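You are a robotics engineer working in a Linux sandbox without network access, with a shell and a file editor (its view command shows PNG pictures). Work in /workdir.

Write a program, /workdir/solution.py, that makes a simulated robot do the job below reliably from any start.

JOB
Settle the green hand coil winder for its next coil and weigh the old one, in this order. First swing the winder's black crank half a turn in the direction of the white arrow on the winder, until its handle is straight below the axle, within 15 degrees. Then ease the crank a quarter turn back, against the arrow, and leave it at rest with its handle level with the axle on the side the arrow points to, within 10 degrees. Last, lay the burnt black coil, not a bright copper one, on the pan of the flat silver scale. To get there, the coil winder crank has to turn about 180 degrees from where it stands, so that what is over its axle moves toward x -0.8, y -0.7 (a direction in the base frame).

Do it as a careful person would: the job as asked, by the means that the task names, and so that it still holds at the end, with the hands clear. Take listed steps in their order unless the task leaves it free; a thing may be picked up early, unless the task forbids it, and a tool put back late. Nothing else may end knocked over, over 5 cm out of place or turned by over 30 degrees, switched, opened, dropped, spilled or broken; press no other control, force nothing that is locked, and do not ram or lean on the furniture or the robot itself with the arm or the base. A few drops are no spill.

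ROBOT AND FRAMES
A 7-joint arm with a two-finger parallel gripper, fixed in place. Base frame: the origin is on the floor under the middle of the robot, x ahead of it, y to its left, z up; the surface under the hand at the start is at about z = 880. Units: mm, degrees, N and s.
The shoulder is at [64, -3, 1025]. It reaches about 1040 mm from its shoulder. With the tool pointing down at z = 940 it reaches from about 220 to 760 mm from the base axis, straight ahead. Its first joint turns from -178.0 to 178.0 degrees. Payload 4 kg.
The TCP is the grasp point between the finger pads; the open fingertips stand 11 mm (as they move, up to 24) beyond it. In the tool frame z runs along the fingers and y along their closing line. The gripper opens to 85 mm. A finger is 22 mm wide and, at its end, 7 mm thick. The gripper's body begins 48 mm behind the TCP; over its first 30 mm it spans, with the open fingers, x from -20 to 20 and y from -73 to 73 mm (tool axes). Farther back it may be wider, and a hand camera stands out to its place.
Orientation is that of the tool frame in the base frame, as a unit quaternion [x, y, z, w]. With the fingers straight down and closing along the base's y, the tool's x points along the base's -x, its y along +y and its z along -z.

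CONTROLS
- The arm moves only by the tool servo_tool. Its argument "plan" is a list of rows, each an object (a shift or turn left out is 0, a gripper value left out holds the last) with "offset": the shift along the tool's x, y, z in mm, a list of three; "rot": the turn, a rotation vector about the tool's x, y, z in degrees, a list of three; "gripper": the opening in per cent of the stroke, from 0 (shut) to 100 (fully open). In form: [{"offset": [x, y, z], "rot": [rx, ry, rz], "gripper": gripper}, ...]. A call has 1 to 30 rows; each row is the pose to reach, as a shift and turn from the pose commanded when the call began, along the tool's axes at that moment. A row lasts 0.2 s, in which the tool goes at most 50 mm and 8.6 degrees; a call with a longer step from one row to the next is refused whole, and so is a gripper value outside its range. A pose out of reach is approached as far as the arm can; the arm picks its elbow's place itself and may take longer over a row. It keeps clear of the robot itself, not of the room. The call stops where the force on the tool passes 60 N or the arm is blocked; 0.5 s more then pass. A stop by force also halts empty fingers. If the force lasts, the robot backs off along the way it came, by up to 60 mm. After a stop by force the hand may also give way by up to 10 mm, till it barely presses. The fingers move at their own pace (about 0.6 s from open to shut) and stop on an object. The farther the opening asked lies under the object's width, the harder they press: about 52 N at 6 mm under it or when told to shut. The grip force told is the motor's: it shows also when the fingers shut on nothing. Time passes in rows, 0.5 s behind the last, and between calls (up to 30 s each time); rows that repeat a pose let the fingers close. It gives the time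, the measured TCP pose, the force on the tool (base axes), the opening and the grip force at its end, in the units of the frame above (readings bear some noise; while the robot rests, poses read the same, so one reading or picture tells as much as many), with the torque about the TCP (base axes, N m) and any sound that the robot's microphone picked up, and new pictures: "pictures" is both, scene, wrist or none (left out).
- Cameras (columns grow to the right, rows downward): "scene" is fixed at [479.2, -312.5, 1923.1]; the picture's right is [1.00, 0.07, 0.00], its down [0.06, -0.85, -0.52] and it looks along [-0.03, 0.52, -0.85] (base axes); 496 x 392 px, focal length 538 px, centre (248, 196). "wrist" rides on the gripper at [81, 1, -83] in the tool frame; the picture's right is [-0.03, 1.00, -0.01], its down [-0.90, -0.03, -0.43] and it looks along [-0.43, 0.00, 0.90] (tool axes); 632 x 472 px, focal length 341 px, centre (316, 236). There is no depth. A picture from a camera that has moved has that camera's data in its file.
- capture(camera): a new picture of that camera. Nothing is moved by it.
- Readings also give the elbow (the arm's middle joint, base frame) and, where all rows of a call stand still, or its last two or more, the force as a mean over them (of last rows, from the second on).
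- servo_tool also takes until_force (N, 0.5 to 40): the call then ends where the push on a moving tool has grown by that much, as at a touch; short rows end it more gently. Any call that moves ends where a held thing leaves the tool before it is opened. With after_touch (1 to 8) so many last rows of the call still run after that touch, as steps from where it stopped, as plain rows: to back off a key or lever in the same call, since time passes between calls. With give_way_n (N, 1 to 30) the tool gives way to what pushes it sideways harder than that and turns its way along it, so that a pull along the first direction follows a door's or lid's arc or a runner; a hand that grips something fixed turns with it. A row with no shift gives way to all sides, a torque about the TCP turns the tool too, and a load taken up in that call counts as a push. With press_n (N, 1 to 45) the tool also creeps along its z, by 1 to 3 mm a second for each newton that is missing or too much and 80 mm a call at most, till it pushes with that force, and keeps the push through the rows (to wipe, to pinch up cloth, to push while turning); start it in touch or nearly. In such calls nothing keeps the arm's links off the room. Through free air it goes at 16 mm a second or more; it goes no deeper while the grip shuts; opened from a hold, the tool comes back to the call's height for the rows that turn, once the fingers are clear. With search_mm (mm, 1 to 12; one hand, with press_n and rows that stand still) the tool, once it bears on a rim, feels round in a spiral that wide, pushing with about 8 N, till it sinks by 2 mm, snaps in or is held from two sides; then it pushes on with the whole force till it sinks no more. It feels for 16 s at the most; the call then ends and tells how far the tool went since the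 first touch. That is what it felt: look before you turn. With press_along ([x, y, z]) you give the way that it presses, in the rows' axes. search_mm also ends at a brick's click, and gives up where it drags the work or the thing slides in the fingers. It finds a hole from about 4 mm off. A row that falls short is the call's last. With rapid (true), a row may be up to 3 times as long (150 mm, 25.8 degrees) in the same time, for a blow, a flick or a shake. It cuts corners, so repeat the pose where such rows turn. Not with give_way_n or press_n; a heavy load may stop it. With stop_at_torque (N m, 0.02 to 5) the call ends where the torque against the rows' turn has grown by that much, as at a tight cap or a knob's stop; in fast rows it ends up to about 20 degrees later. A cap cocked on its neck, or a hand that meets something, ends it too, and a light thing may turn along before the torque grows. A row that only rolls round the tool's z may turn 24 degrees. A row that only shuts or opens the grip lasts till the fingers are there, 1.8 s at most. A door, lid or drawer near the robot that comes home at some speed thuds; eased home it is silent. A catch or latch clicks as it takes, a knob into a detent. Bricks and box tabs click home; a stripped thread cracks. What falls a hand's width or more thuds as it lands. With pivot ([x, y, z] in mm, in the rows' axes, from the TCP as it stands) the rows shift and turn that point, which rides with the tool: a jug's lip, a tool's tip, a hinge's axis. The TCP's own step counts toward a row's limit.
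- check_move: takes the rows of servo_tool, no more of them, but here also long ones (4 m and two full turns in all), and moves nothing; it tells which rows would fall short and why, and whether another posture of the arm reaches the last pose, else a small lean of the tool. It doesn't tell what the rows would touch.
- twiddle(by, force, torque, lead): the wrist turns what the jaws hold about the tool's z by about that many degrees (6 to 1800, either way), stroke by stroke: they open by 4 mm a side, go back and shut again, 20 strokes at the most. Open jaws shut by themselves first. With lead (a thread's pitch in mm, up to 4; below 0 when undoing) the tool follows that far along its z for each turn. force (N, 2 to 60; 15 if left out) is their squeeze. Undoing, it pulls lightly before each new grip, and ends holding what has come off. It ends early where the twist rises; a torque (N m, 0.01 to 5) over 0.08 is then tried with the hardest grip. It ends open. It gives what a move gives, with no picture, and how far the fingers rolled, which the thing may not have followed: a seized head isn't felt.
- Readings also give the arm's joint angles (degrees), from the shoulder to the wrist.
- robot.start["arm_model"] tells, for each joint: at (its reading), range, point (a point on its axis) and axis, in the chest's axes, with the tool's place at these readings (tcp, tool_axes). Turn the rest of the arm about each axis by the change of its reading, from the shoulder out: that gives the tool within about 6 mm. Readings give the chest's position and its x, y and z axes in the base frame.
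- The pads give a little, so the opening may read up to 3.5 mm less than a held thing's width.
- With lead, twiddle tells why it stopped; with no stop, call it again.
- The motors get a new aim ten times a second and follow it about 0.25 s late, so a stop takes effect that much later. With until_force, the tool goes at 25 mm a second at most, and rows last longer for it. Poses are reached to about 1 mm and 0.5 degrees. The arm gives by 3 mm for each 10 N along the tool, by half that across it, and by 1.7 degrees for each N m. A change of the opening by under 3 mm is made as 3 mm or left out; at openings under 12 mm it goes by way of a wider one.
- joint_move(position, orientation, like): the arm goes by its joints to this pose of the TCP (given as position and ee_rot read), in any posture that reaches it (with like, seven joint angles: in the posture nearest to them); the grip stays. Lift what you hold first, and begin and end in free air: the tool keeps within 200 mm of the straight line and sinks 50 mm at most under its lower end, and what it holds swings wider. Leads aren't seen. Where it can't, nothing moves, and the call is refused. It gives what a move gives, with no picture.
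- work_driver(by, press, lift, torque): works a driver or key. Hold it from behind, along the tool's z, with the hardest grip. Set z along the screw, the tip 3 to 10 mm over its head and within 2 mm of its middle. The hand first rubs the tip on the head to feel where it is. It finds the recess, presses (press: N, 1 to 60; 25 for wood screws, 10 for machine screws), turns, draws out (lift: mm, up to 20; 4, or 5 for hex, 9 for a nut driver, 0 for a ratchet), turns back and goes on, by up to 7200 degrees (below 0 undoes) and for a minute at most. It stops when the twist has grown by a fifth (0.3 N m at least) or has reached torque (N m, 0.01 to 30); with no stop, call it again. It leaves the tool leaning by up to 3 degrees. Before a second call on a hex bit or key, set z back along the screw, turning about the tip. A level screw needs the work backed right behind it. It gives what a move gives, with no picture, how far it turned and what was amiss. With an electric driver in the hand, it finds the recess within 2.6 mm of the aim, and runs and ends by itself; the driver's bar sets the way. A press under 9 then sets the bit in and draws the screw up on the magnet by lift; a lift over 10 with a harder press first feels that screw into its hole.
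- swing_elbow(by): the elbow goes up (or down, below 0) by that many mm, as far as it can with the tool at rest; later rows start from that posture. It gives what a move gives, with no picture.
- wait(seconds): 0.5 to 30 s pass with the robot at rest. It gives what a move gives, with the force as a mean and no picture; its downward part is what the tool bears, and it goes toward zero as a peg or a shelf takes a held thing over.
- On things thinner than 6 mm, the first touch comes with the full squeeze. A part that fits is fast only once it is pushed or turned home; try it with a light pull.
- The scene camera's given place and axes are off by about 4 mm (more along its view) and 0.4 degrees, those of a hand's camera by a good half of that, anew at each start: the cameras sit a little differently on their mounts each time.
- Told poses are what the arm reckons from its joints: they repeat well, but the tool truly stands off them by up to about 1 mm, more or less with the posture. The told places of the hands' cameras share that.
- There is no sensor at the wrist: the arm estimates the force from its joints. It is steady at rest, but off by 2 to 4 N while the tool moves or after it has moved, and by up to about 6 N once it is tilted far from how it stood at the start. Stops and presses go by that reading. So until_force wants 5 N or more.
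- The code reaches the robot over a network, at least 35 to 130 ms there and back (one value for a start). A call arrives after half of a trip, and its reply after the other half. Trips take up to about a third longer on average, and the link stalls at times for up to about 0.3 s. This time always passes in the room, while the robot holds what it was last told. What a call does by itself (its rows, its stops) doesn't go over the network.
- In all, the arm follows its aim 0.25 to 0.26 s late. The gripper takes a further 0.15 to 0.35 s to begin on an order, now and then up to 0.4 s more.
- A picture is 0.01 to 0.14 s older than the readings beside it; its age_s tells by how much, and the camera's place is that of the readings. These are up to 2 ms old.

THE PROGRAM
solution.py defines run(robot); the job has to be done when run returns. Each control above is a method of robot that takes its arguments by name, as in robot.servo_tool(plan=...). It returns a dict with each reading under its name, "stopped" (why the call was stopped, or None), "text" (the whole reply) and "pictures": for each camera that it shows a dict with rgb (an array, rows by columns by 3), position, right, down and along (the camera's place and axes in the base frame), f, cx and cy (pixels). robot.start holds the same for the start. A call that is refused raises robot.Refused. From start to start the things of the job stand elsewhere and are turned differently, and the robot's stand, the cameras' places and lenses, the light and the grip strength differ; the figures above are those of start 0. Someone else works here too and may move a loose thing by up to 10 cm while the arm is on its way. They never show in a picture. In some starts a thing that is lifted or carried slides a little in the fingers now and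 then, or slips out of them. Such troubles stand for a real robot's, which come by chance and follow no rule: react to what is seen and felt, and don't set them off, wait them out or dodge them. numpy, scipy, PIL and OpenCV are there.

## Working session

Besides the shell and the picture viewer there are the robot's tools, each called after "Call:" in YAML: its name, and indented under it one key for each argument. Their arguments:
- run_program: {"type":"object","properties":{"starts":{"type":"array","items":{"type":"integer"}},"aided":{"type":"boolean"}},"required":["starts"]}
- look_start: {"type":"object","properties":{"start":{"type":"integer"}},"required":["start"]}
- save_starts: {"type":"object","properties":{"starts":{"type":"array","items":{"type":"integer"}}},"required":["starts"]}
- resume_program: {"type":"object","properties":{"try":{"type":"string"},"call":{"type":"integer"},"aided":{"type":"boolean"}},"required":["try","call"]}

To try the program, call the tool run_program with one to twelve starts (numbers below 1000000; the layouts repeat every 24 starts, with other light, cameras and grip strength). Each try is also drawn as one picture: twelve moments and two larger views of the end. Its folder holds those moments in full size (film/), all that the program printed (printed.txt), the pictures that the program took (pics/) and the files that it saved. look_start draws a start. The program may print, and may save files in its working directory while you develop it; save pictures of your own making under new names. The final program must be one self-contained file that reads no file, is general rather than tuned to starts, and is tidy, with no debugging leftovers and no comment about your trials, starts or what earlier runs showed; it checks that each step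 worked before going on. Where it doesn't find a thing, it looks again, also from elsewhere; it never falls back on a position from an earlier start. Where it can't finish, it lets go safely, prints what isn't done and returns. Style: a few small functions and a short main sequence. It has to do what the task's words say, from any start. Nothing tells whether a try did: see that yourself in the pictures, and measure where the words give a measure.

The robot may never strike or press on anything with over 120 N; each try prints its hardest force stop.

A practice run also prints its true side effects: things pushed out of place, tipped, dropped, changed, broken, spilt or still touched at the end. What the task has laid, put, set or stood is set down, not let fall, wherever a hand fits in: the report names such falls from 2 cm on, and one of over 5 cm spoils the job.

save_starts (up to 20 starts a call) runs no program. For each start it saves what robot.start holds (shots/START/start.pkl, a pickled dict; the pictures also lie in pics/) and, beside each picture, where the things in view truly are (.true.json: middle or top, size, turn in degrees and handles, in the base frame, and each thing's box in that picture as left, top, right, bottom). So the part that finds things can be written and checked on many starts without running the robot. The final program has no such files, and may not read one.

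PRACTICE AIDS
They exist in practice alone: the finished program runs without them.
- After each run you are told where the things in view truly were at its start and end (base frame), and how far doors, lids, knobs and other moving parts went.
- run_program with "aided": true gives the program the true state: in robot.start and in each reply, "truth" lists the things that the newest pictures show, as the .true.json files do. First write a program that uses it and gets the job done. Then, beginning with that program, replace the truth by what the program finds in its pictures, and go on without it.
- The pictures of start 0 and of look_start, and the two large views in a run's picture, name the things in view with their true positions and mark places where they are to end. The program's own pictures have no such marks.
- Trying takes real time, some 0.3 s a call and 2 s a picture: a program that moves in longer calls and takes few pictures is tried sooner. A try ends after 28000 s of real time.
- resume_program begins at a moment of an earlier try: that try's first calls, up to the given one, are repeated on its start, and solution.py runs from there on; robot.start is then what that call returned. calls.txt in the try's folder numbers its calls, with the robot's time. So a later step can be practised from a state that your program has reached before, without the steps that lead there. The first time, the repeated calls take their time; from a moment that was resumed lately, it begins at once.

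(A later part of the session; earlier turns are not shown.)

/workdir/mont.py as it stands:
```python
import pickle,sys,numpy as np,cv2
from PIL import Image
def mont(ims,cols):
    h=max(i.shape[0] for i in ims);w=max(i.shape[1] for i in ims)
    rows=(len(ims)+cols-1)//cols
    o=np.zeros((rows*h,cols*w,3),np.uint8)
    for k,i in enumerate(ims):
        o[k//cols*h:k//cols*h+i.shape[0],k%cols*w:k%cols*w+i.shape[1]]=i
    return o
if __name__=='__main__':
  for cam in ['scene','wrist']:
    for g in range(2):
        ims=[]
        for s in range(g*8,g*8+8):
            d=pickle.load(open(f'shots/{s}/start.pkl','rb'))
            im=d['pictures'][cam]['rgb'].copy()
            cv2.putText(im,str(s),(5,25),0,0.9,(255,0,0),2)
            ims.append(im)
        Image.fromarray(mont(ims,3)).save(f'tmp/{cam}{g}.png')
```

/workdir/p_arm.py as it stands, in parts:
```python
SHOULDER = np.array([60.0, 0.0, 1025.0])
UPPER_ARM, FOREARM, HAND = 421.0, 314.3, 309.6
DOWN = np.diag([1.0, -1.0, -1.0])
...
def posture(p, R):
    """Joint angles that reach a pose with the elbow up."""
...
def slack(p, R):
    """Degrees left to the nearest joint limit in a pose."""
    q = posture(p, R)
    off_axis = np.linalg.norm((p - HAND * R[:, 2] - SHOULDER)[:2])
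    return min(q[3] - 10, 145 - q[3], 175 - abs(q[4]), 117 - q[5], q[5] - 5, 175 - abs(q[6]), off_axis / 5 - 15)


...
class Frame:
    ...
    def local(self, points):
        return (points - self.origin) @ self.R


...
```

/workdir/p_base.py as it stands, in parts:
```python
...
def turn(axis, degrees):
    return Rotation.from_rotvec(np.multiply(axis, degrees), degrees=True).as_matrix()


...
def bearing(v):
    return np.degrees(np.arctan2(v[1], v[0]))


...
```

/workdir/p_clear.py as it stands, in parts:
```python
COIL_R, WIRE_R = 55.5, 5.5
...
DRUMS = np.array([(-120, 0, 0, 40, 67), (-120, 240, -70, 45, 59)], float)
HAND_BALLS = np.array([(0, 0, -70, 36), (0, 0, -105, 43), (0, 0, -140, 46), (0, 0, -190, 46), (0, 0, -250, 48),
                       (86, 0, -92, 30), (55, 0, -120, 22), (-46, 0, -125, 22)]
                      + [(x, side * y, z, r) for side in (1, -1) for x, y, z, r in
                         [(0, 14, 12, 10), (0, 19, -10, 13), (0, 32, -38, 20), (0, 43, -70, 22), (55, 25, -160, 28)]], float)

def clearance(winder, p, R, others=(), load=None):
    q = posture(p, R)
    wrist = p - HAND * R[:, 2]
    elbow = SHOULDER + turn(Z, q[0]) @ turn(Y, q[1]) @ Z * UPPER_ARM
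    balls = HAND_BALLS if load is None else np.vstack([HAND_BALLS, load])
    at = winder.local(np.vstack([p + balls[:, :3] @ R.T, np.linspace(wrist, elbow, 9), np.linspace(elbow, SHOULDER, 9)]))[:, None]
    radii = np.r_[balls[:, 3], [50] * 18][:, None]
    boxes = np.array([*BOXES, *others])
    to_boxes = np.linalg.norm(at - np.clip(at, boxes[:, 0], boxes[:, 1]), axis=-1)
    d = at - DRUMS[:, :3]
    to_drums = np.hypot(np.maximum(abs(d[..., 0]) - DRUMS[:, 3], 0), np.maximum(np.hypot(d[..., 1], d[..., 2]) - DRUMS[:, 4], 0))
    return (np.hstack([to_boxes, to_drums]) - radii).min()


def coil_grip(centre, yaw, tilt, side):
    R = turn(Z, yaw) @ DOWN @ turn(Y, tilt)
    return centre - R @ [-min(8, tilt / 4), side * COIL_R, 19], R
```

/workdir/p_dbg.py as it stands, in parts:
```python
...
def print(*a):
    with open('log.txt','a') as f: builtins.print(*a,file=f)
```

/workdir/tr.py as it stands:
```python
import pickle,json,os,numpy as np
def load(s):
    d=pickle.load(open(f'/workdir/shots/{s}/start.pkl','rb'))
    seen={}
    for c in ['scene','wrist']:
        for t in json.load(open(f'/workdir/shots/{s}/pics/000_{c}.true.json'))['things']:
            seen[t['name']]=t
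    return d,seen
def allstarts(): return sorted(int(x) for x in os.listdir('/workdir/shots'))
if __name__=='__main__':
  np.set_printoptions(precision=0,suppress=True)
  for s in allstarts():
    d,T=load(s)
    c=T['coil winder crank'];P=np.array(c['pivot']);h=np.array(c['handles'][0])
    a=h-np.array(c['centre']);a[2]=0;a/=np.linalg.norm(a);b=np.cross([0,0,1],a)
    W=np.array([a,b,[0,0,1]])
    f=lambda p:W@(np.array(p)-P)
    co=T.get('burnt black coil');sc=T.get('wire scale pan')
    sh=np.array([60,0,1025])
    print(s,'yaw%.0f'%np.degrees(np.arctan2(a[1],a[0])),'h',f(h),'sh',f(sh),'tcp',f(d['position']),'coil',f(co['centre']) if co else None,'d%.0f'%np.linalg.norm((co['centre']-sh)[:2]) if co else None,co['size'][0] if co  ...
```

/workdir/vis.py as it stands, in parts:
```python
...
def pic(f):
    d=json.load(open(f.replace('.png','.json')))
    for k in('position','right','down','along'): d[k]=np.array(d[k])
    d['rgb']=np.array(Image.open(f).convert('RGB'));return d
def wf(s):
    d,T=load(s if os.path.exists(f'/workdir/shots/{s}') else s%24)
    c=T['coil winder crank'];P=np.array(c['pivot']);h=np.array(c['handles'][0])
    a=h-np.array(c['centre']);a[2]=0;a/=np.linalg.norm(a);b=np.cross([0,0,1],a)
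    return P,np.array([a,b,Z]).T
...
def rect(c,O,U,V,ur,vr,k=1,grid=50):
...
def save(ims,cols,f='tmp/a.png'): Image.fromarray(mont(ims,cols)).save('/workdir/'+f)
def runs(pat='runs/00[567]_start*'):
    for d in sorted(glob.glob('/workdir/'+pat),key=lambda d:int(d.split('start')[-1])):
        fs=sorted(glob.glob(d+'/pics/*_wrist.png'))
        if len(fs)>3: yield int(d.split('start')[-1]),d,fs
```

View /workdir/tmp/a.png

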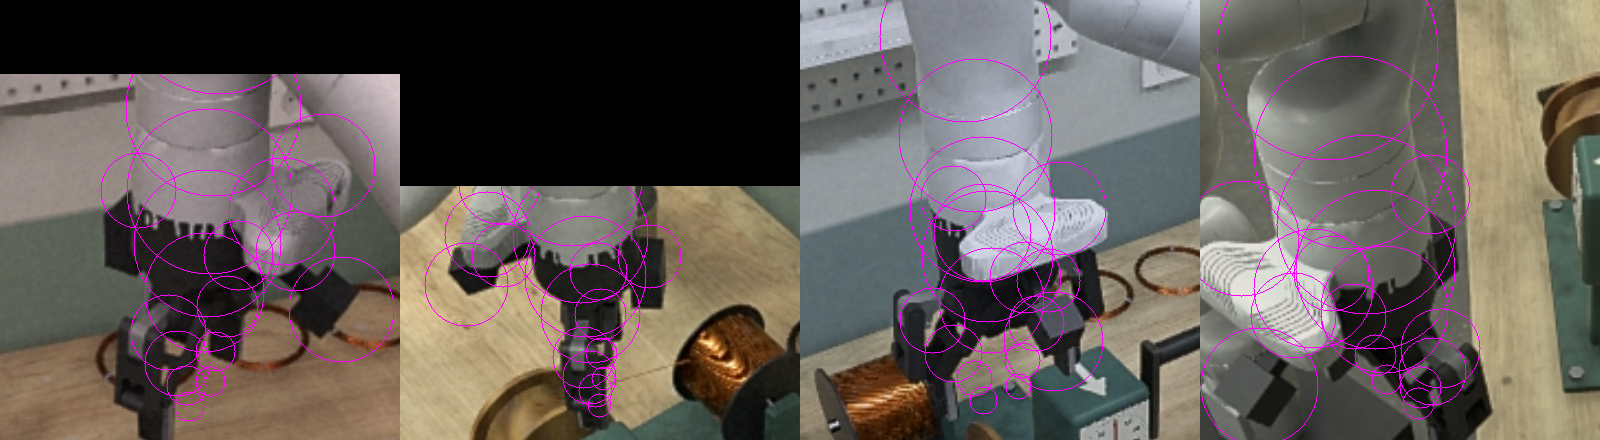

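```bash
cd /workdir; sed -i 's/(-46, 0, -125, 22)/(-46, 0, -112, 22)/; s/(55, 25, -160, 28)/(55, 32, -148, 28)/; s/radii = np.r_\[balls\[:, 3\], \[50\] \* 18\]/radii = np.r_[balls[:, 3], np.linspace(42, 50, 9), [50] * 9]/; s/(0, 0, -190, 46), (0, 0, -250, 48)/(0, 0, -190, 42), (0, 0, -250, 42)/' p_clear.py; cat > t_c2.py <<'E'
exec(open('p_base.py').read()+open('p_arm.py').read()+open('p_clear.py').read())
from vis import wf,load,allstarts,save
np.set_printoptions(precision=0,suppress=True,linewidth=200)
for s in (10,22,0):
    P,W=wf(s);w=Frame(P,bearing(W[:,0]));c=np.array(load(s)[1]['burnt black coil']['centre']);az=bearing(c-SHOULDER)
    def drag(y,t,d):
        R=turn(Z,az+y)@DOWN@turn(Y,t)
        return c-d*turn(Z,az)@X-R@[-8,0,19],R
    def lean(y,t,sd,l):
        R=turn(Z,az+y)@turn(X,l)@DOWN@turn(Y,t)
        return c+turn(Z,az+y)@Y*sd*COIL_R-R@[-8,0,19],R
    for name,G in dict(grip=[((y,t,sd),coil_grip(c,az+y,t,sd)) for y in range(-60,61,5) for t in range(20,76,2) for sd in(1,-1)],
         lean=[((y,t,sd,l),lean(y,t,sd,l)) for y in range(-60,61,5) for t in range(20,76,2) for sd in(1,-1) for l in(-8,8)],
         drag=[((y,t),drag(y,t,33)) for y in range(-60,61,5) for t in range(20,76,2)],
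         top=[((y,t),drag(y,t,57)) for y in range(-60,61,5) for t in range(20,76,2)]).items():
        G=[(clearance(w,*g),k,g) for k,g in G if slack(*g)>3];G.sort(key=lambda x:-x[0])
        print(s,name,[('%.0f'%c_,k,'q4 %.0f'%posture(*g)[3],str(w.local(g[0]-HAND*g[1][:,2]))) for c_,k,g in G[:2]])
E
python t_c2.py
```

```text
10 grip [('5', (10, 46, 1), 'q4 36', '[-204.  218.   69.]'), ('4', (-20, 48, -1), 'q4 39', '[-214.  205.   61.]')]
10 lean [('10', (-25, 44, -1, 8), 'q4 36', '[-202.  216.   75.]'), ('10', (15, 46, 1, -8), 'q4 40', '[-210.  205.   67.]')]
10 drag [('20', (-5, 42), 'q4 39', '[-204.  208.   85.]'), ('18', (-5, 44), 'q4 43', '[-200.  200.   77.]')]
10 top [('29', (-10, 38), 'q4 39', '[-216.  197.   99.]'), ('28', (-10, 40), 'q4 44', '[-213.  189.   92.]')]
22 grip [('25', (-25, 74, 1), 'q4 20', '[-414.  103.  -67.]'), ('25', (-45, 74, -1), 'q4 20', '[-414.  103.  -67.]')]
22 lean [('26', (-20, 74, 1, -8), 'q4 29', '[-400.   99.  -68.]'), ('26', (-45, 74, -1, 8), 'q4 29', '[-401.   99.  -68.]')]
22 drag [('40', (-40, 74), 'q4 26', '[-425.   84.  -67.]'), ('39', (-40, 72), 'q4 25', '[-424.   87.  -56.]')]
22 top [('52', (-45, 74), 'q4 25', '[-441.   69.  -67.]'), ('51', (-40, 74), 'q4 39', '[-414.   62.  -67.]')]
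0 grip [('24', (-20, 38, 1), 'q4 35', '[-235.  224.   99.]'), ('22', (-20, 40, 1), 'q4 39', '[-236.  215.   92.]')]
0 lean [('25', (-15, 42, 1, -8), 'q4 43', '[-253.  201.   82.]'), ('24', (-15, 44, 1, -8), 'q4 46', '[-253.  193.   75.]')]
0 drag [('3', (55, 70), 'q4 43', '[134. 273. -45.]'), ('1', (40, 32), 'q4 32', '[-16. 284. 118.]')]
0 top [('-2', (60, 70), 'q4 41', '[148. 275. -45.]'), ('-3', (60, 68), 'q4 41', '[144. 276. -34.]')]
```

```bash
cd /workdir; python - <<'E'
from vis import *
T={0:([214,596,888],-104),4:([516,645,886],178),6:([792,49,890],102),12:([487,275,890],-169),3:([426,587,882],-177),22:([511,433,889],-141)}
A=[]
for s,d,fs in runs():
    if s in T:
        c,y=T[s];y=np.radians(y);u=np.array([np.cos(y),np.sin(y),0])
        A.append(rect(pic(fs[-1]),np.array(c,float),u,np.cross(Z,u),(-130,130),(-45,45),2.4,20))
save(A,3)
E
```

```text
(no output)
```

View /workdir/tmp/a.png

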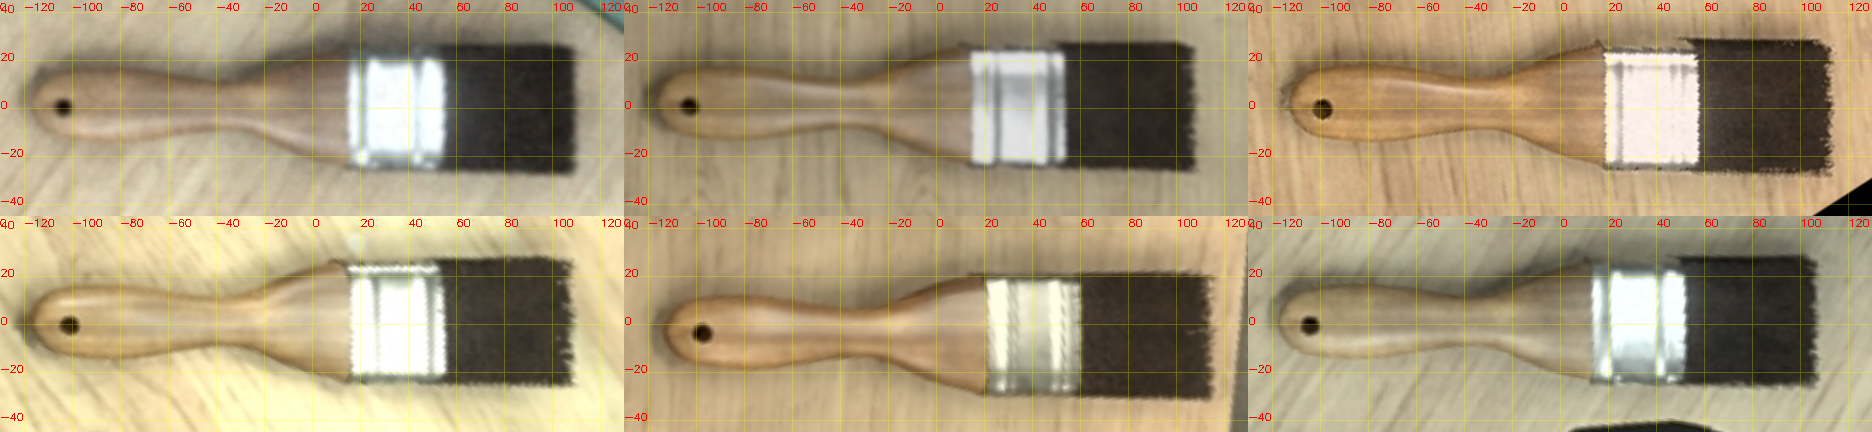

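```bash
cd /workdir && ls && cat p_dbg.py p_base.py p_arm.py
```

```text
lg.py
m2.py
mont.py
p_arm.py
p_base.py
p_clear.py
p_dbg.py
p_main.py
pics
runs
shots
solution.py
start0
t_arrow.py
t_c2.py
t_clear.py
t_ik.py
t_plan.py
tmp
tr.py
vis.py
import builtins
def print(*a):
    with open('log.txt','a') as f: builtins.print(*a,file=f)
import cv2
import numpy as np
from scipy import ndimage, optimize
from scipy.spatial.transform import Rotation

X, Y, Z = np.eye(3)

ARROW = np.array([(-4, 27.5), (4, 27.5), (4, -5.5), (13, -5.5), (0, -27.5), (-13, -5.5), (-4, -5.5)])
ARROW_Z = 85.5
BENCH_Z = -170.0


def turn(axis, degrees):
    return Rotation.from_rotvec(np.multiply(axis, degrees), degrees=True).as_matrix()


def unit(v):
    return v / np.linalg.norm(v, axis=-1, keepdims=True)


def bearing(v):
    return np.degrees(np.arctan2(v[1], v[0]))


def grid(xs, ys):
    x, y = np.meshgrid(xs, ys)
    return np.stack([x, y, 0 * x], -1).astype(float)


def project(pic, points):
    d = points - pic["position"]
    depth = np.maximum(d @ pic["along"], 1e-3)
    return np.stack([pic["cx"] - 0.5 + pic["f"] * (d @ pic["right"]) / depth,
                     pic["cy"] - 0.5 + pic["f"] * (d @ pic["down"]) / depth], -1)


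def on_plane(pic, pixels, z):
    uv = (np.asarray(pixels, float) + 0.5 - [pic["cx"], pic["cy"]]) / pic["f"]
    rays = uv[..., :1] * pic["right"] + uv[..., 1:] * pic["down"] + pic["along"]
    return pic["position"] + rays * (z - pic["position"][2]) / np.minimum(rays[..., 2:], -1e-3)


def colours(pic, points):
    """The colours seen at points in space; NaN outside the picture."""
    uv = project(pic, points)
    at = [uv[..., 1], uv[..., 0]]
    return np.stack([ndimage.map_coordinates(pic["rgb"][..., c], at, float, order=1, cval=np.nan)
                     for c in range(3)], -1)


def standardised(values):
    values = np.nan_to_num(values).ravel()
    values = values - values.mean()
    return values / (np.linalg.norm(values) + 1e-9)


def outlines(mask, least, most):
    found, _ = cv2.findContours(mask.astype(np.uint8), cv2.RETR_LIST, cv2.CHAIN_APPROX_NONE)
    return [c[:, 0] for c in found if len(c) > 12 and least < cv2.contourArea(c) < most]


ARROW_PATCH = grid(np.arange(-22, 22.5), np.arange(-33, 33.5))
ARROW_DEPTH = np.array([[cv2.pointPolygonTest(ARROW.astype(np.float32), (x, y), True) for x, y, _ in row]
                        for row in ARROW_PATCH])


def find_arrow(pic, z):
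    """The white arrow on green, taken to lie at height z: (middle, winder's yaw), or None."""
    def seen(pose):
        return colours(pic, [pose[0], pose[1], z] + pose[3] * ARROW_PATCH @ turn(Z, pose[2]).T)

    def misfit(pose):
        blur = 0.5 + np.linalg.norm([pose[0], pose[1], z] - pic["position"]) / pic["f"]
        return standardised(seen(pose)[..., 0]) - standardised(np.tanh(ARROW_DEPTH / blur))

    guesses = []
    red = cv2.GaussianBlur(pic["rgb"][..., 0], (0, 0), 0.7)
    for level in range(80, 240, 20):
        for outline in outlines(red > level, 15, 15000):
            m = cv2.moments(on_plane(pic, outline, z)[:, :2].astype(np.float32))
            if 250 < m["m00"] < 1100:
                yaw = np.degrees(np.arctan2(2 * m["mu11"], m["mu20"] - m["mu02"])) / 2
                pose = [m["m10"] / m["m00"], m["m01"] / m["m00"], yaw + 90, 1]
                r, g, _ = np.median(seen(pose)[ARROW_DEPTH < -4], axis=0)
                if g > 1.12 * r:
                    guesses += [pose, np.add(pose, [0, 0, 180, 0])]
    if not guesses:
        return None
    guess = min(guesses, key=lambda pose: np.sum(misfit(pose) ** 2))
    fit = optimize.least_squares(misfit, guess, x_scale=[1, 1, 2, 0.03], max_nfev=30)
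    return (np.array([*fit.x[:2], z]), fit.x[2]) if fit.cost < 0.1 else None


SHOULDER = np.array([60.0, 0.0, 1025.0])
UPPER_ARM, FOREARM, HAND = 421.0, 314.3, 309.6
DOWN = np.diag([1.0, -1.0, -1.0])
CRANK_R, HANDLE_R, HANDLE_END = 80.0, 11.0, 150.0


class Trouble(Exception):
    pass


def posture(p, R):
    """Joint angles that reach a pose with the elbow up."""
    wrist = p - HAND * R[:, 2] - SHOULDER
    span = np.linalg.norm(wrist)
    bend = np.arccos(np.clip((span ** 2 - UPPER_ARM ** 2 - FOREARM ** 2) / (2 * UPPER_ARM * FOREARM), -1, 1))
    lean = np.arccos(wrist[2] / span) - np.arctan2(FOREARM * np.sin(bend), UPPER_ARM + FOREARM * np.cos(bend))
    lean, bend = np.degrees([lean, bend])
    m = (turn(Z, bearing(wrist)) @ turn(Y, lean + bend)).T @ R
    return np.array([bearing(wrist), lean, 0, bend, -bearing(m[:, 2]),
                     np.degrees(np.arccos(np.clip(m[2, 2], -1, 1))), bearing(m[2])])


def slack(p, R):
    """Degrees left to the nearest joint limit in a pose."""
    q = posture(p, R)
    off_axis = np.linalg.norm((p - HAND * R[:, 2] - SHOULDER)[:2])
    return min(q[3] - 10, 145 - q[3], 175 - abs(q[4]), 117 - q[5], q[5] - 5, 175 - abs(q[6]), off_axis / 5 - 15)


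def eased(p, R):
    """The pose with the tool pitched by as little as it takes to be in reach."""
    hinge = turn(Z, bearing(p - SHOULDER)) @ -Y
    for pitch in sorted(range(-40, 61, 2), key=abs):
        if slack(p, turn(hinge, pitch) @ R) >= 5:
            return p, turn(hinge, pitch) @ R
    return p, R


def between(start, end, step):
    """Poses in rows' steps along the straight way from one pose to another."""
    (p, R), (q, S) = start, end
    spin = Rotation.from_matrix(R.T @ S).as_rotvec(degrees=True)
    n = int(max(np.linalg.norm(q - p) / step, np.linalg.norm(spin) / 7)) + 1
    return [(p + t * (q - p), R @ turn(spin, t)) for t in np.arange(1, n + 1) / n]


class Arm:
    def __init__(self, robot):
        self.robot = robot
        self.note(robot.start)
        pic = robot.start["pictures"]["wrist"]
        self.eye = (pic["position"] - self.p) @ self.R

    def note(self, reply):
        self.reply = reply
        self.p = np.array(reply["position"])
        self.R = Rotation.from_quat(reply["ee_rot"]).as_matrix()
        print('t',reply['t'],'p',reply['position'],'q',reply['joint angles'],'F',reply['force'],'M',reply['moment'],'g',reply['grip_width'],reply['grasp_force'],reply['stopped']) #DBG
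        return reply

    def follow(self, poses, step=35, **options):
        rows = sum((between(a, b, step) for a, b in zip([(self.p, self.R)] + poses, poses)), [])
        for i in range(0, len(rows), 30):
            plan = [{"offset": ((p - self.p) @ self.R).tolist(),
                     "rot": Rotation.from_matrix(self.R.T @ R).as_rotvec(degrees=True).tolist()}
                    for p, R in rows[i:i + 30]]
            if self.note(self.robot.servo_tool(plan=plan, **options))["stopped"]:
                return False
        p,R=poses[-1];print('   err %.1f %.1f'%(np.linalg.norm(p-self.p),np.degrees(Rotation.from_matrix(self.R.T @ R).magnitude())),posture(p,R).round(), self.reply['text'] if np.linalg.norm(p-self.p)>8 else '') #DBG
        return True

    def move(self, p, R=None, **options):
        return self.follow([(p, self.R if R is None else R)], **options)

    def travel(self, p, R):
        return self.follow([eased(*pose) for pose in between((self.p, self.R), (p, R), 35)])

    def jump(self, p, R):
        self.note(self.robot.joint_move(position=p.tolist(), orientation=Rotation.from_matrix(R).as_quat().tolist(),
                                        like=posture(p, R).tolist()))

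    def jaws(self, width):
        return self.note(self.robot.servo_tool(plan=[{"gripper": width / 0.85}]))["grip_width"]

    def picture(self, camera="wrist"):
        return self.robot.capture(camera=camera)["pictures"][camera]

    def look(self, p, R):
        self.travel(p, R)
        return self.picture()


class Frame:
    def __init__(self, origin, yaw):
        self.origin, self.R = origin, turn(Z, yaw)

    def __call__(self, *point):
        return self.origin + self.R @ point

    def local(self, points):
        return (points - self.origin) @ self.R


def meeting_point(eyes, points):
    across = [np.eye(3) - np.outer(d, d) for d in unit(np.subtract(points, eyes))]
    return np.linalg.solve(sum(across), sum(a @ e for a, e in zip(across, eyes)))


def crank_views(winder):
    return [eased(winder(a, -25, 175), winder.R @ turn(Y, lean) @ DOWN) for a, lean in ((30, -25), (115, 0))]


def handle_contrast(pic, winder, end, gap):
    axis = winder.R[:, 0]
    sight = end - pic["position"]
    side = unit(np.cross(axis, sight))
    back = np.cross(side, axis) * -np.sign(sight @ axis)
    spine = end - np.outer(np.linspace(8, 65, 12), axis)
    arc = np.radians(np.linspace(-45, 45, 12))
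    edges = np.array([spine + HANDLE_R * side, spine - HANDLE_R * side,
                      end + HANDLE_R * (np.outer(np.cos(arc), back) + np.outer(np.sin(arc), side))])
    normals = np.array([side, -side, axis])[:, None]
    steps = gap * np.array([1, 0.6, 0.3, -0.3, -0.6, -1])[:, None, None, None]
    green = colours(pic, edges + steps * normals)[..., 1]
    outside, inside = green[:3].mean(0), green[3:].mean(0)
    return np.nan_to_num((outside - inside) / (green[0] + green[-1] + 20)).mean(1)


def crank_angle(pics, winder):
    def contrast(end, gap):
        return np.mean([handle_contrast(pic, winder, winder(*end), gap) for pic in pics])

    end = max((turn(X, a) @ [HANDLE_END, 0, CRANK_R] for a in range(0, 360, 3)), key=lambda e: contrast(e, 8))
    for gap in (6, 3):
        end = optimize.minimize(lambda e: -contrast(e, gap), end, method="Nelder-Mead",
                                options={"initial_simplex": end + np.vstack([np.zeros(3), 2 * np.eye(3)]), "xatol": 0.1}).x
    print('HANDLE',end.round(1),'ang %.1f'%np.degrees(np.arctan2(-end[1], end[2])),[handle_contrast(pic, winder, winder(*end), 3).round(2) for pic in pics]) #DBG
    return (np.degrees(np.arctan2(-end[1], end[2])) + 90) % 360 - 90


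def handle_pose(winder, angle, roll, lean):
    return winder(*turn(X, angle) @ [127, 0, CRANK_R]), winder.R @ turn(X, roll) @ turn(Y, lean) @ DOWN


def plan_stroke(winder, begin, end):
    strokes = [[handle_pose(winder, a, roll + a - (begin + end) / 2, lean) for a in np.linspace(begin, end, 12)]
               for roll in range(-30, 41, 5) for lean in (15, 30)]
    return max(strokes, key=lambda poses: min(slack(*pose) for pose in poses))


def way_to_handle(winder, angle):
    def way(roll, lean):
        p, R = handle_pose(winder, angle, roll, lean)
        near = p - 45 * R[:, 2]
        return [(np.array([*near[:2], winder.origin[2] + 140]), R), (near, R), (p, R)]

    return max((way(roll, lean) for roll in (0, 10, 20, 30) for lean in (10, 0)),
               key=lambda poses: min(12, *(slack(*pose) for pose in poses)))


def swing(arm, winder, begin, end):
    stops = np.linspace(begin, end, int(abs(end - begin) / 50) + 2)
    strokes = [plan_stroke(winder, a, b) for a, b in zip(stops, stops[1:])]
    over, *down = way_to_handle(winder, begin)
    arm.travel(*over)
    arm.jaws(45)
    arm.follow(down, step=25)
    for stroke in strokes:
        arm.move(*stroke[0])
        arm.jaws(19)
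        arm.follow(stroke[1:])
        arm.jaws(45)
    arm.follow(way_to_handle(winder, end)[::-1], step=25)
    arm.jaws(85)
```

```bash
cd /workdir && cat p_main.py p_clear.py tr.py vis.py m2.py lg.py; ls runs | head -100
```

```text
def overhead(arm, spot, height, pitch=20):
    R = turn(Z, bearing(spot - SHOULDER)) @ DOWN @ turn(Y, pitch)
    out = turn(Z, bearing(spot - SHOULDER)) @ X
    r = np.clip(np.linalg.norm((spot - SHOULDER)[:2]) - 90, 280, 680)
    return eased(np.array([*(SHOULDER + r * out)[:2], height]), R)


def run(robot):
    arm = Arm(robot)
    for pic in robot.start["pictures"].values():
        found = find_arrow(pic, 1135)
        if found:
            break
    else:
        c=[t for t in robot.start['truth'] if t['name']=='coil winder crank'][0]
        found=np.array(c['pivot'])+Z*85,bearing(c['axis'])
    winder = Frame(found[0] - ARROW_Z * Z, found[1])
    arm.jump(*crank_views(winder)[0])
    pics = [arm.look(*view) for view in crank_views(winder)]
    arrows = [find_arrow(pic, 1135) for pic in pics]
    print('ARROWS',arrows)
    winder = Frame(meeting_point([p['position'] for p in pics], [a[0] for a in arrows]) - ARROW_Z * Z, bearing(sum(turn(Z, a[1]) @ X for a in arrows)))
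    print('WINDER',winder.origin.round(1),bearing(winder.R[:,0]))
    angle = crank_angle(pics, winder)
    for goal in (180, 90):
        swing(arm, winder, angle, goal)
        angle = crank_angle([arm.look(*view) for view in crank_views(winder)[::-1]], winder)
    for spot in ((330,50),(0,200),(-300,300)):
        arm.look(*overhead(arm, winder(*spot,0), winder.origin[2]+150))
    arm.picture('scene')


COIL_R, WIRE_R = 55.5, 5.5
BOXES = np.array([
    [(-200, -60, -170), (70, 300, -154)],    # base plate
    [(-40, -45, -170), (40, 42, 86)],        # head
    [(40, -92, -12), (152, 12, 12)],         # crank, set level
    [(-198, -12, -12), (-40, 12, 12)],       # axle
    [(-180, 220, -170), (-45, 260, -55)],    # reel's post and pin
    [(-125, 0, -30), (-115, 240, 50)],       # wire
    [(-1500, 497, -170), (1500, 600, 900)],  # wall
    [(-470, 385, 225), (200, 500, 900)],     # shelf and hooks
    [(600, -20, -170), (1200, 500, 900)],    # oven
], float)
DRUMS = np.array([(-120, 0, 0, 40, 67), (-120, 240, -70, 45, 59)], float)
HAND_BALLS = np.array([(0, 0, -70, 36), (0, 0, -105, 43), (0, 0, -140, 46), (0, 0, -190, 42), (0, 0, -250, 42),
                       (86, 0, -92, 30), (55, 0, -120, 22), (-46, 0, -112, 22)]
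                      + [(x, side * y, z, r) for side in (1, -1) for x, y, z, r in
                         [(0, 14, 12, 10), (0, 19, -10, 13), (0, 32, -38, 20), (0, 43, -70, 22), (55, 32, -148, 28)]], float)


def clearance(winder, p, R, others=(), load=None):
    q = posture(p, R)
    wrist = p - HAND * R[:, 2]
    elbow = SHOULDER + turn(Z, q[0]) @ turn(Y, q[1]) @ Z * UPPER_ARM
    balls = HAND_BALLS if load is None else np.vstack([HAND_BALLS, load])
    at = winder.local(np.vstack([p + balls[:, :3] @ R.T, np.linspace(wrist, elbow, 9), np.linspace(elbow, SHOULDER, 9)]))[:, None]
    radii = np.r_[balls[:, 3], np.linspace(42, 50, 9), [50] * 9][:, None]
    boxes = np.array([*BOXES, *others])
    to_boxes = np.linalg.norm(at - np.clip(at, boxes[:, 0], boxes[:, 1]), axis=-1)
    d = at - DRUMS[:, :3]
    to_drums = np.hypot(np.maximum(abs(d[..., 0]) - DRUMS[:, 3], 0), np.maximum(np.hypot(d[..., 1], d[..., 2]) - DRUMS[:, 4], 0))
    return (np.hstack([to_boxes, to_drums]) - radii).min()


def coil_grip(centre, yaw, tilt, side):
    R = turn(Z, yaw) @ DOWN @ turn(Y, tilt)
    return centre - R @ [-min(8, tilt / 4), side * COIL_R, 19], R
import pickle,json,os,numpy as np
def load(s):
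    d=pickle.load(open(f'/workdir/shots/{s}/start.pkl','rb'))
    seen={}
    for c in ['scene','wrist']:
        for t in json.load(open(f'/workdir/shots/{s}/pics/000_{c}.true.json'))['things']:
            seen[t['name']]=t
    return d,seen
def allstarts(): return sorted(int(x) for x in os.listdir('/workdir/shots'))
if __name__=='__main__':
  np.set_printoptions(precision=0,suppress=True)
  for s in allstarts():
    d,T=load(s)
    c=T['coil winder crank'];P=np.array(c['pivot']);h=np.array(c['handles'][0])
    a=h-np.array(c['centre']);a[2]=0;a/=np.linalg.norm(a);b=np.cross([0,0,1],a)
    W=np.array([a,b,[0,0,1]])
    f=lambda p:W@(np.array(p)-P)
    co=T.get('burnt black coil');sc=T.get('wire scale pan')
    sh=np.array([60,0,1025])
    print(s,'yaw%.0f'%np.degrees(np.arctan2(a[1],a[0])),'h',f(h),'sh',f(sh),'tcp',f(d['position']),'coil',f(co['centre']) if co else None,'d%.0f'%np.linalg.norm((co['centre']-sh)[:2]) if co else None,co['size'][0] if co else None,'pan',f(sc['top']) if sc else None,'d%.0f'%np.linalg.norm((sc['top']-sh)[:2]) if sc else None, c['now'],d['arm_model']['point'][0],d['chest position'])
import json,numpy as np,cv2,glob,os,re
from PIL import Image
from tr import load,allstarts
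from mont import mont
Z=np.array([0,0,1.])
def pic(f):
    d=json.load(open(f.replace('.png','.json')))
    for k in('position','right','down','along'): d[k]=np.array(d[k])
    d['rgb']=np.array(Image.open(f).convert('RGB'));return d
def wf(s):
    d,T=load(s if os.path.exists(f'/workdir/shots/{s}') else s%24)
    c=T['coil winder crank'];P=np.array(c['pivot']);h=np.array(c['handles'][0])
    a=h-np.array(c['centre']);a[2]=0;a/=np.linalg.norm(a);b=np.cross([0,0,1],a)
    return P,np.array([a,b,Z]).T
def proj(c,X):
    d=X-c['position'];z=d@c['along']
    z=np.where(z>1,z,np.nan)
    return np.stack([c['cx']+c['f']*(d@c['right'])/z,c['cy']+c['f']*(d@c['down'])/z],-1)-.5
def rect(c,O,U,V,ur,vr,k=1,grid=50):
    u=np.arange(ur[0],ur[1],1/k);v=np.arange(vr[1],vr[0],-1/k)
    X=O+u[None,:,None]*U+v[:,None,None]*V
    m=np.nan_to_num(proj(c,X),nan=-9).astype(np.float32)
    im=cv2.remap(c['rgb'],m[...,0],m[...,1],cv2.INTER_LINEAR)
    if grid:
        o=im.copy()
        for g in range(-2000,2000,grid):
            x=int((g-ur[0])*k);y=int((vr[1]-g)*k)
            cv2.line(o,(x,0),(x,9999),(255,255,0));cv2.line(o,(0,y),(9999,y),(255,255,0))
        im=cv2.addWeighted(im,.75,o,.25,0)
        for g in range(-2000,2000,grid):
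            x=int((g-ur[0])*k);y=int((vr[1]-g)*k)
            cv2.putText(im,str(g),(x,10),0,.35,(255,0,0));cv2.putText(im,str(g),(0,y),0,.35,(255,0,0))
    return im
def save(ims,cols,f='tmp/a.png'): Image.fromarray(mont(ims,cols)).save('/workdir/'+f)
def runs(pat='runs/00[567]_start*'):
    for d in sorted(glob.glob('/workdir/'+pat),key=lambda d:int(d.split('start')[-1])):
        fs=sorted(glob.glob(d+'/pics/*_wrist.png'))
        if len(fs)>3: yield int(d.split('start')[-1]),d,fs
import sys,numpy as np,cv2
from PIL import Image
from mont import mont
out=sys.argv[1];cols=int(sys.argv[2]);sc=float(sys.argv[3])
ims=[]
for f in sys.argv[4:]:
    im=np.array(Image.open(f).convert('RGB'))
    im=cv2.resize(im,None,fx=sc,fy=sc,interpolation=cv2.INTER_AREA)
    cv2.putText(im,f.replace('runs/','').replace('pics/','').replace('.png',''),(3,14),0,0.45,(255,0,0),1)
    ims.append(im)
Image.fromarray(mont(ims,cols)).save(out)
import sys,re,numpy as np
from vis import wf
np.set_printoptions(precision=0,suppress=True,linewidth=200)
d=sys.argv[1];s=int(d.rstrip('/').split('start')[-1]);P,W=wf(s)
t0=float(sys.argv[2]) if len(sys.argv)>2 else 0;t1=float(sys.argv[3]) if len(sys.argv)>3 else 1e9
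t=0
f=lambda v:' '.join('%.0f'%x for x in v)
for l in open(d+'/log.txt'):
    m=re.match(r't (\S+) p (\[.*?\]) q (\[.*?\]) F (\[.*?\]) M (\[.*?\]) g (\S+) (\S+) (.*)',l)
    if m:
        t=float(m[1]);p=(np.array(eval(m[2]))-P)@W
        if t0<=t<=t1: print('\n%.0f p'%t,f(p[:2]),'%.1f'%p[2],'|q',f(eval(m[3])),'|F',f(np.array(eval(m[4]))@W),'|M',' '.join('%.1f'%x for x in np.array(eval(m[5]))@W),'|g',m[6],m[7],'' if m[8]=='None' else m[8],end='')
    elif t0<=t<=t1: print(' '+l.strip().split('[')[0] if l.startswith('   err') else '\n'+l.strip()[:150],end='')
print()
002_start1
004_start0
004_start4
005_start14
005_start2
005_start9
006_start0
006_start1
006_start10
006_start11
006_start12
006_start3
006_start4
006_start5
006_start6
006_start7
006_start8
007_start13
007_start15
007_start16
007_start17
007_start18
007_start19
007_start20
007_start21
007_start22
007_start23
```

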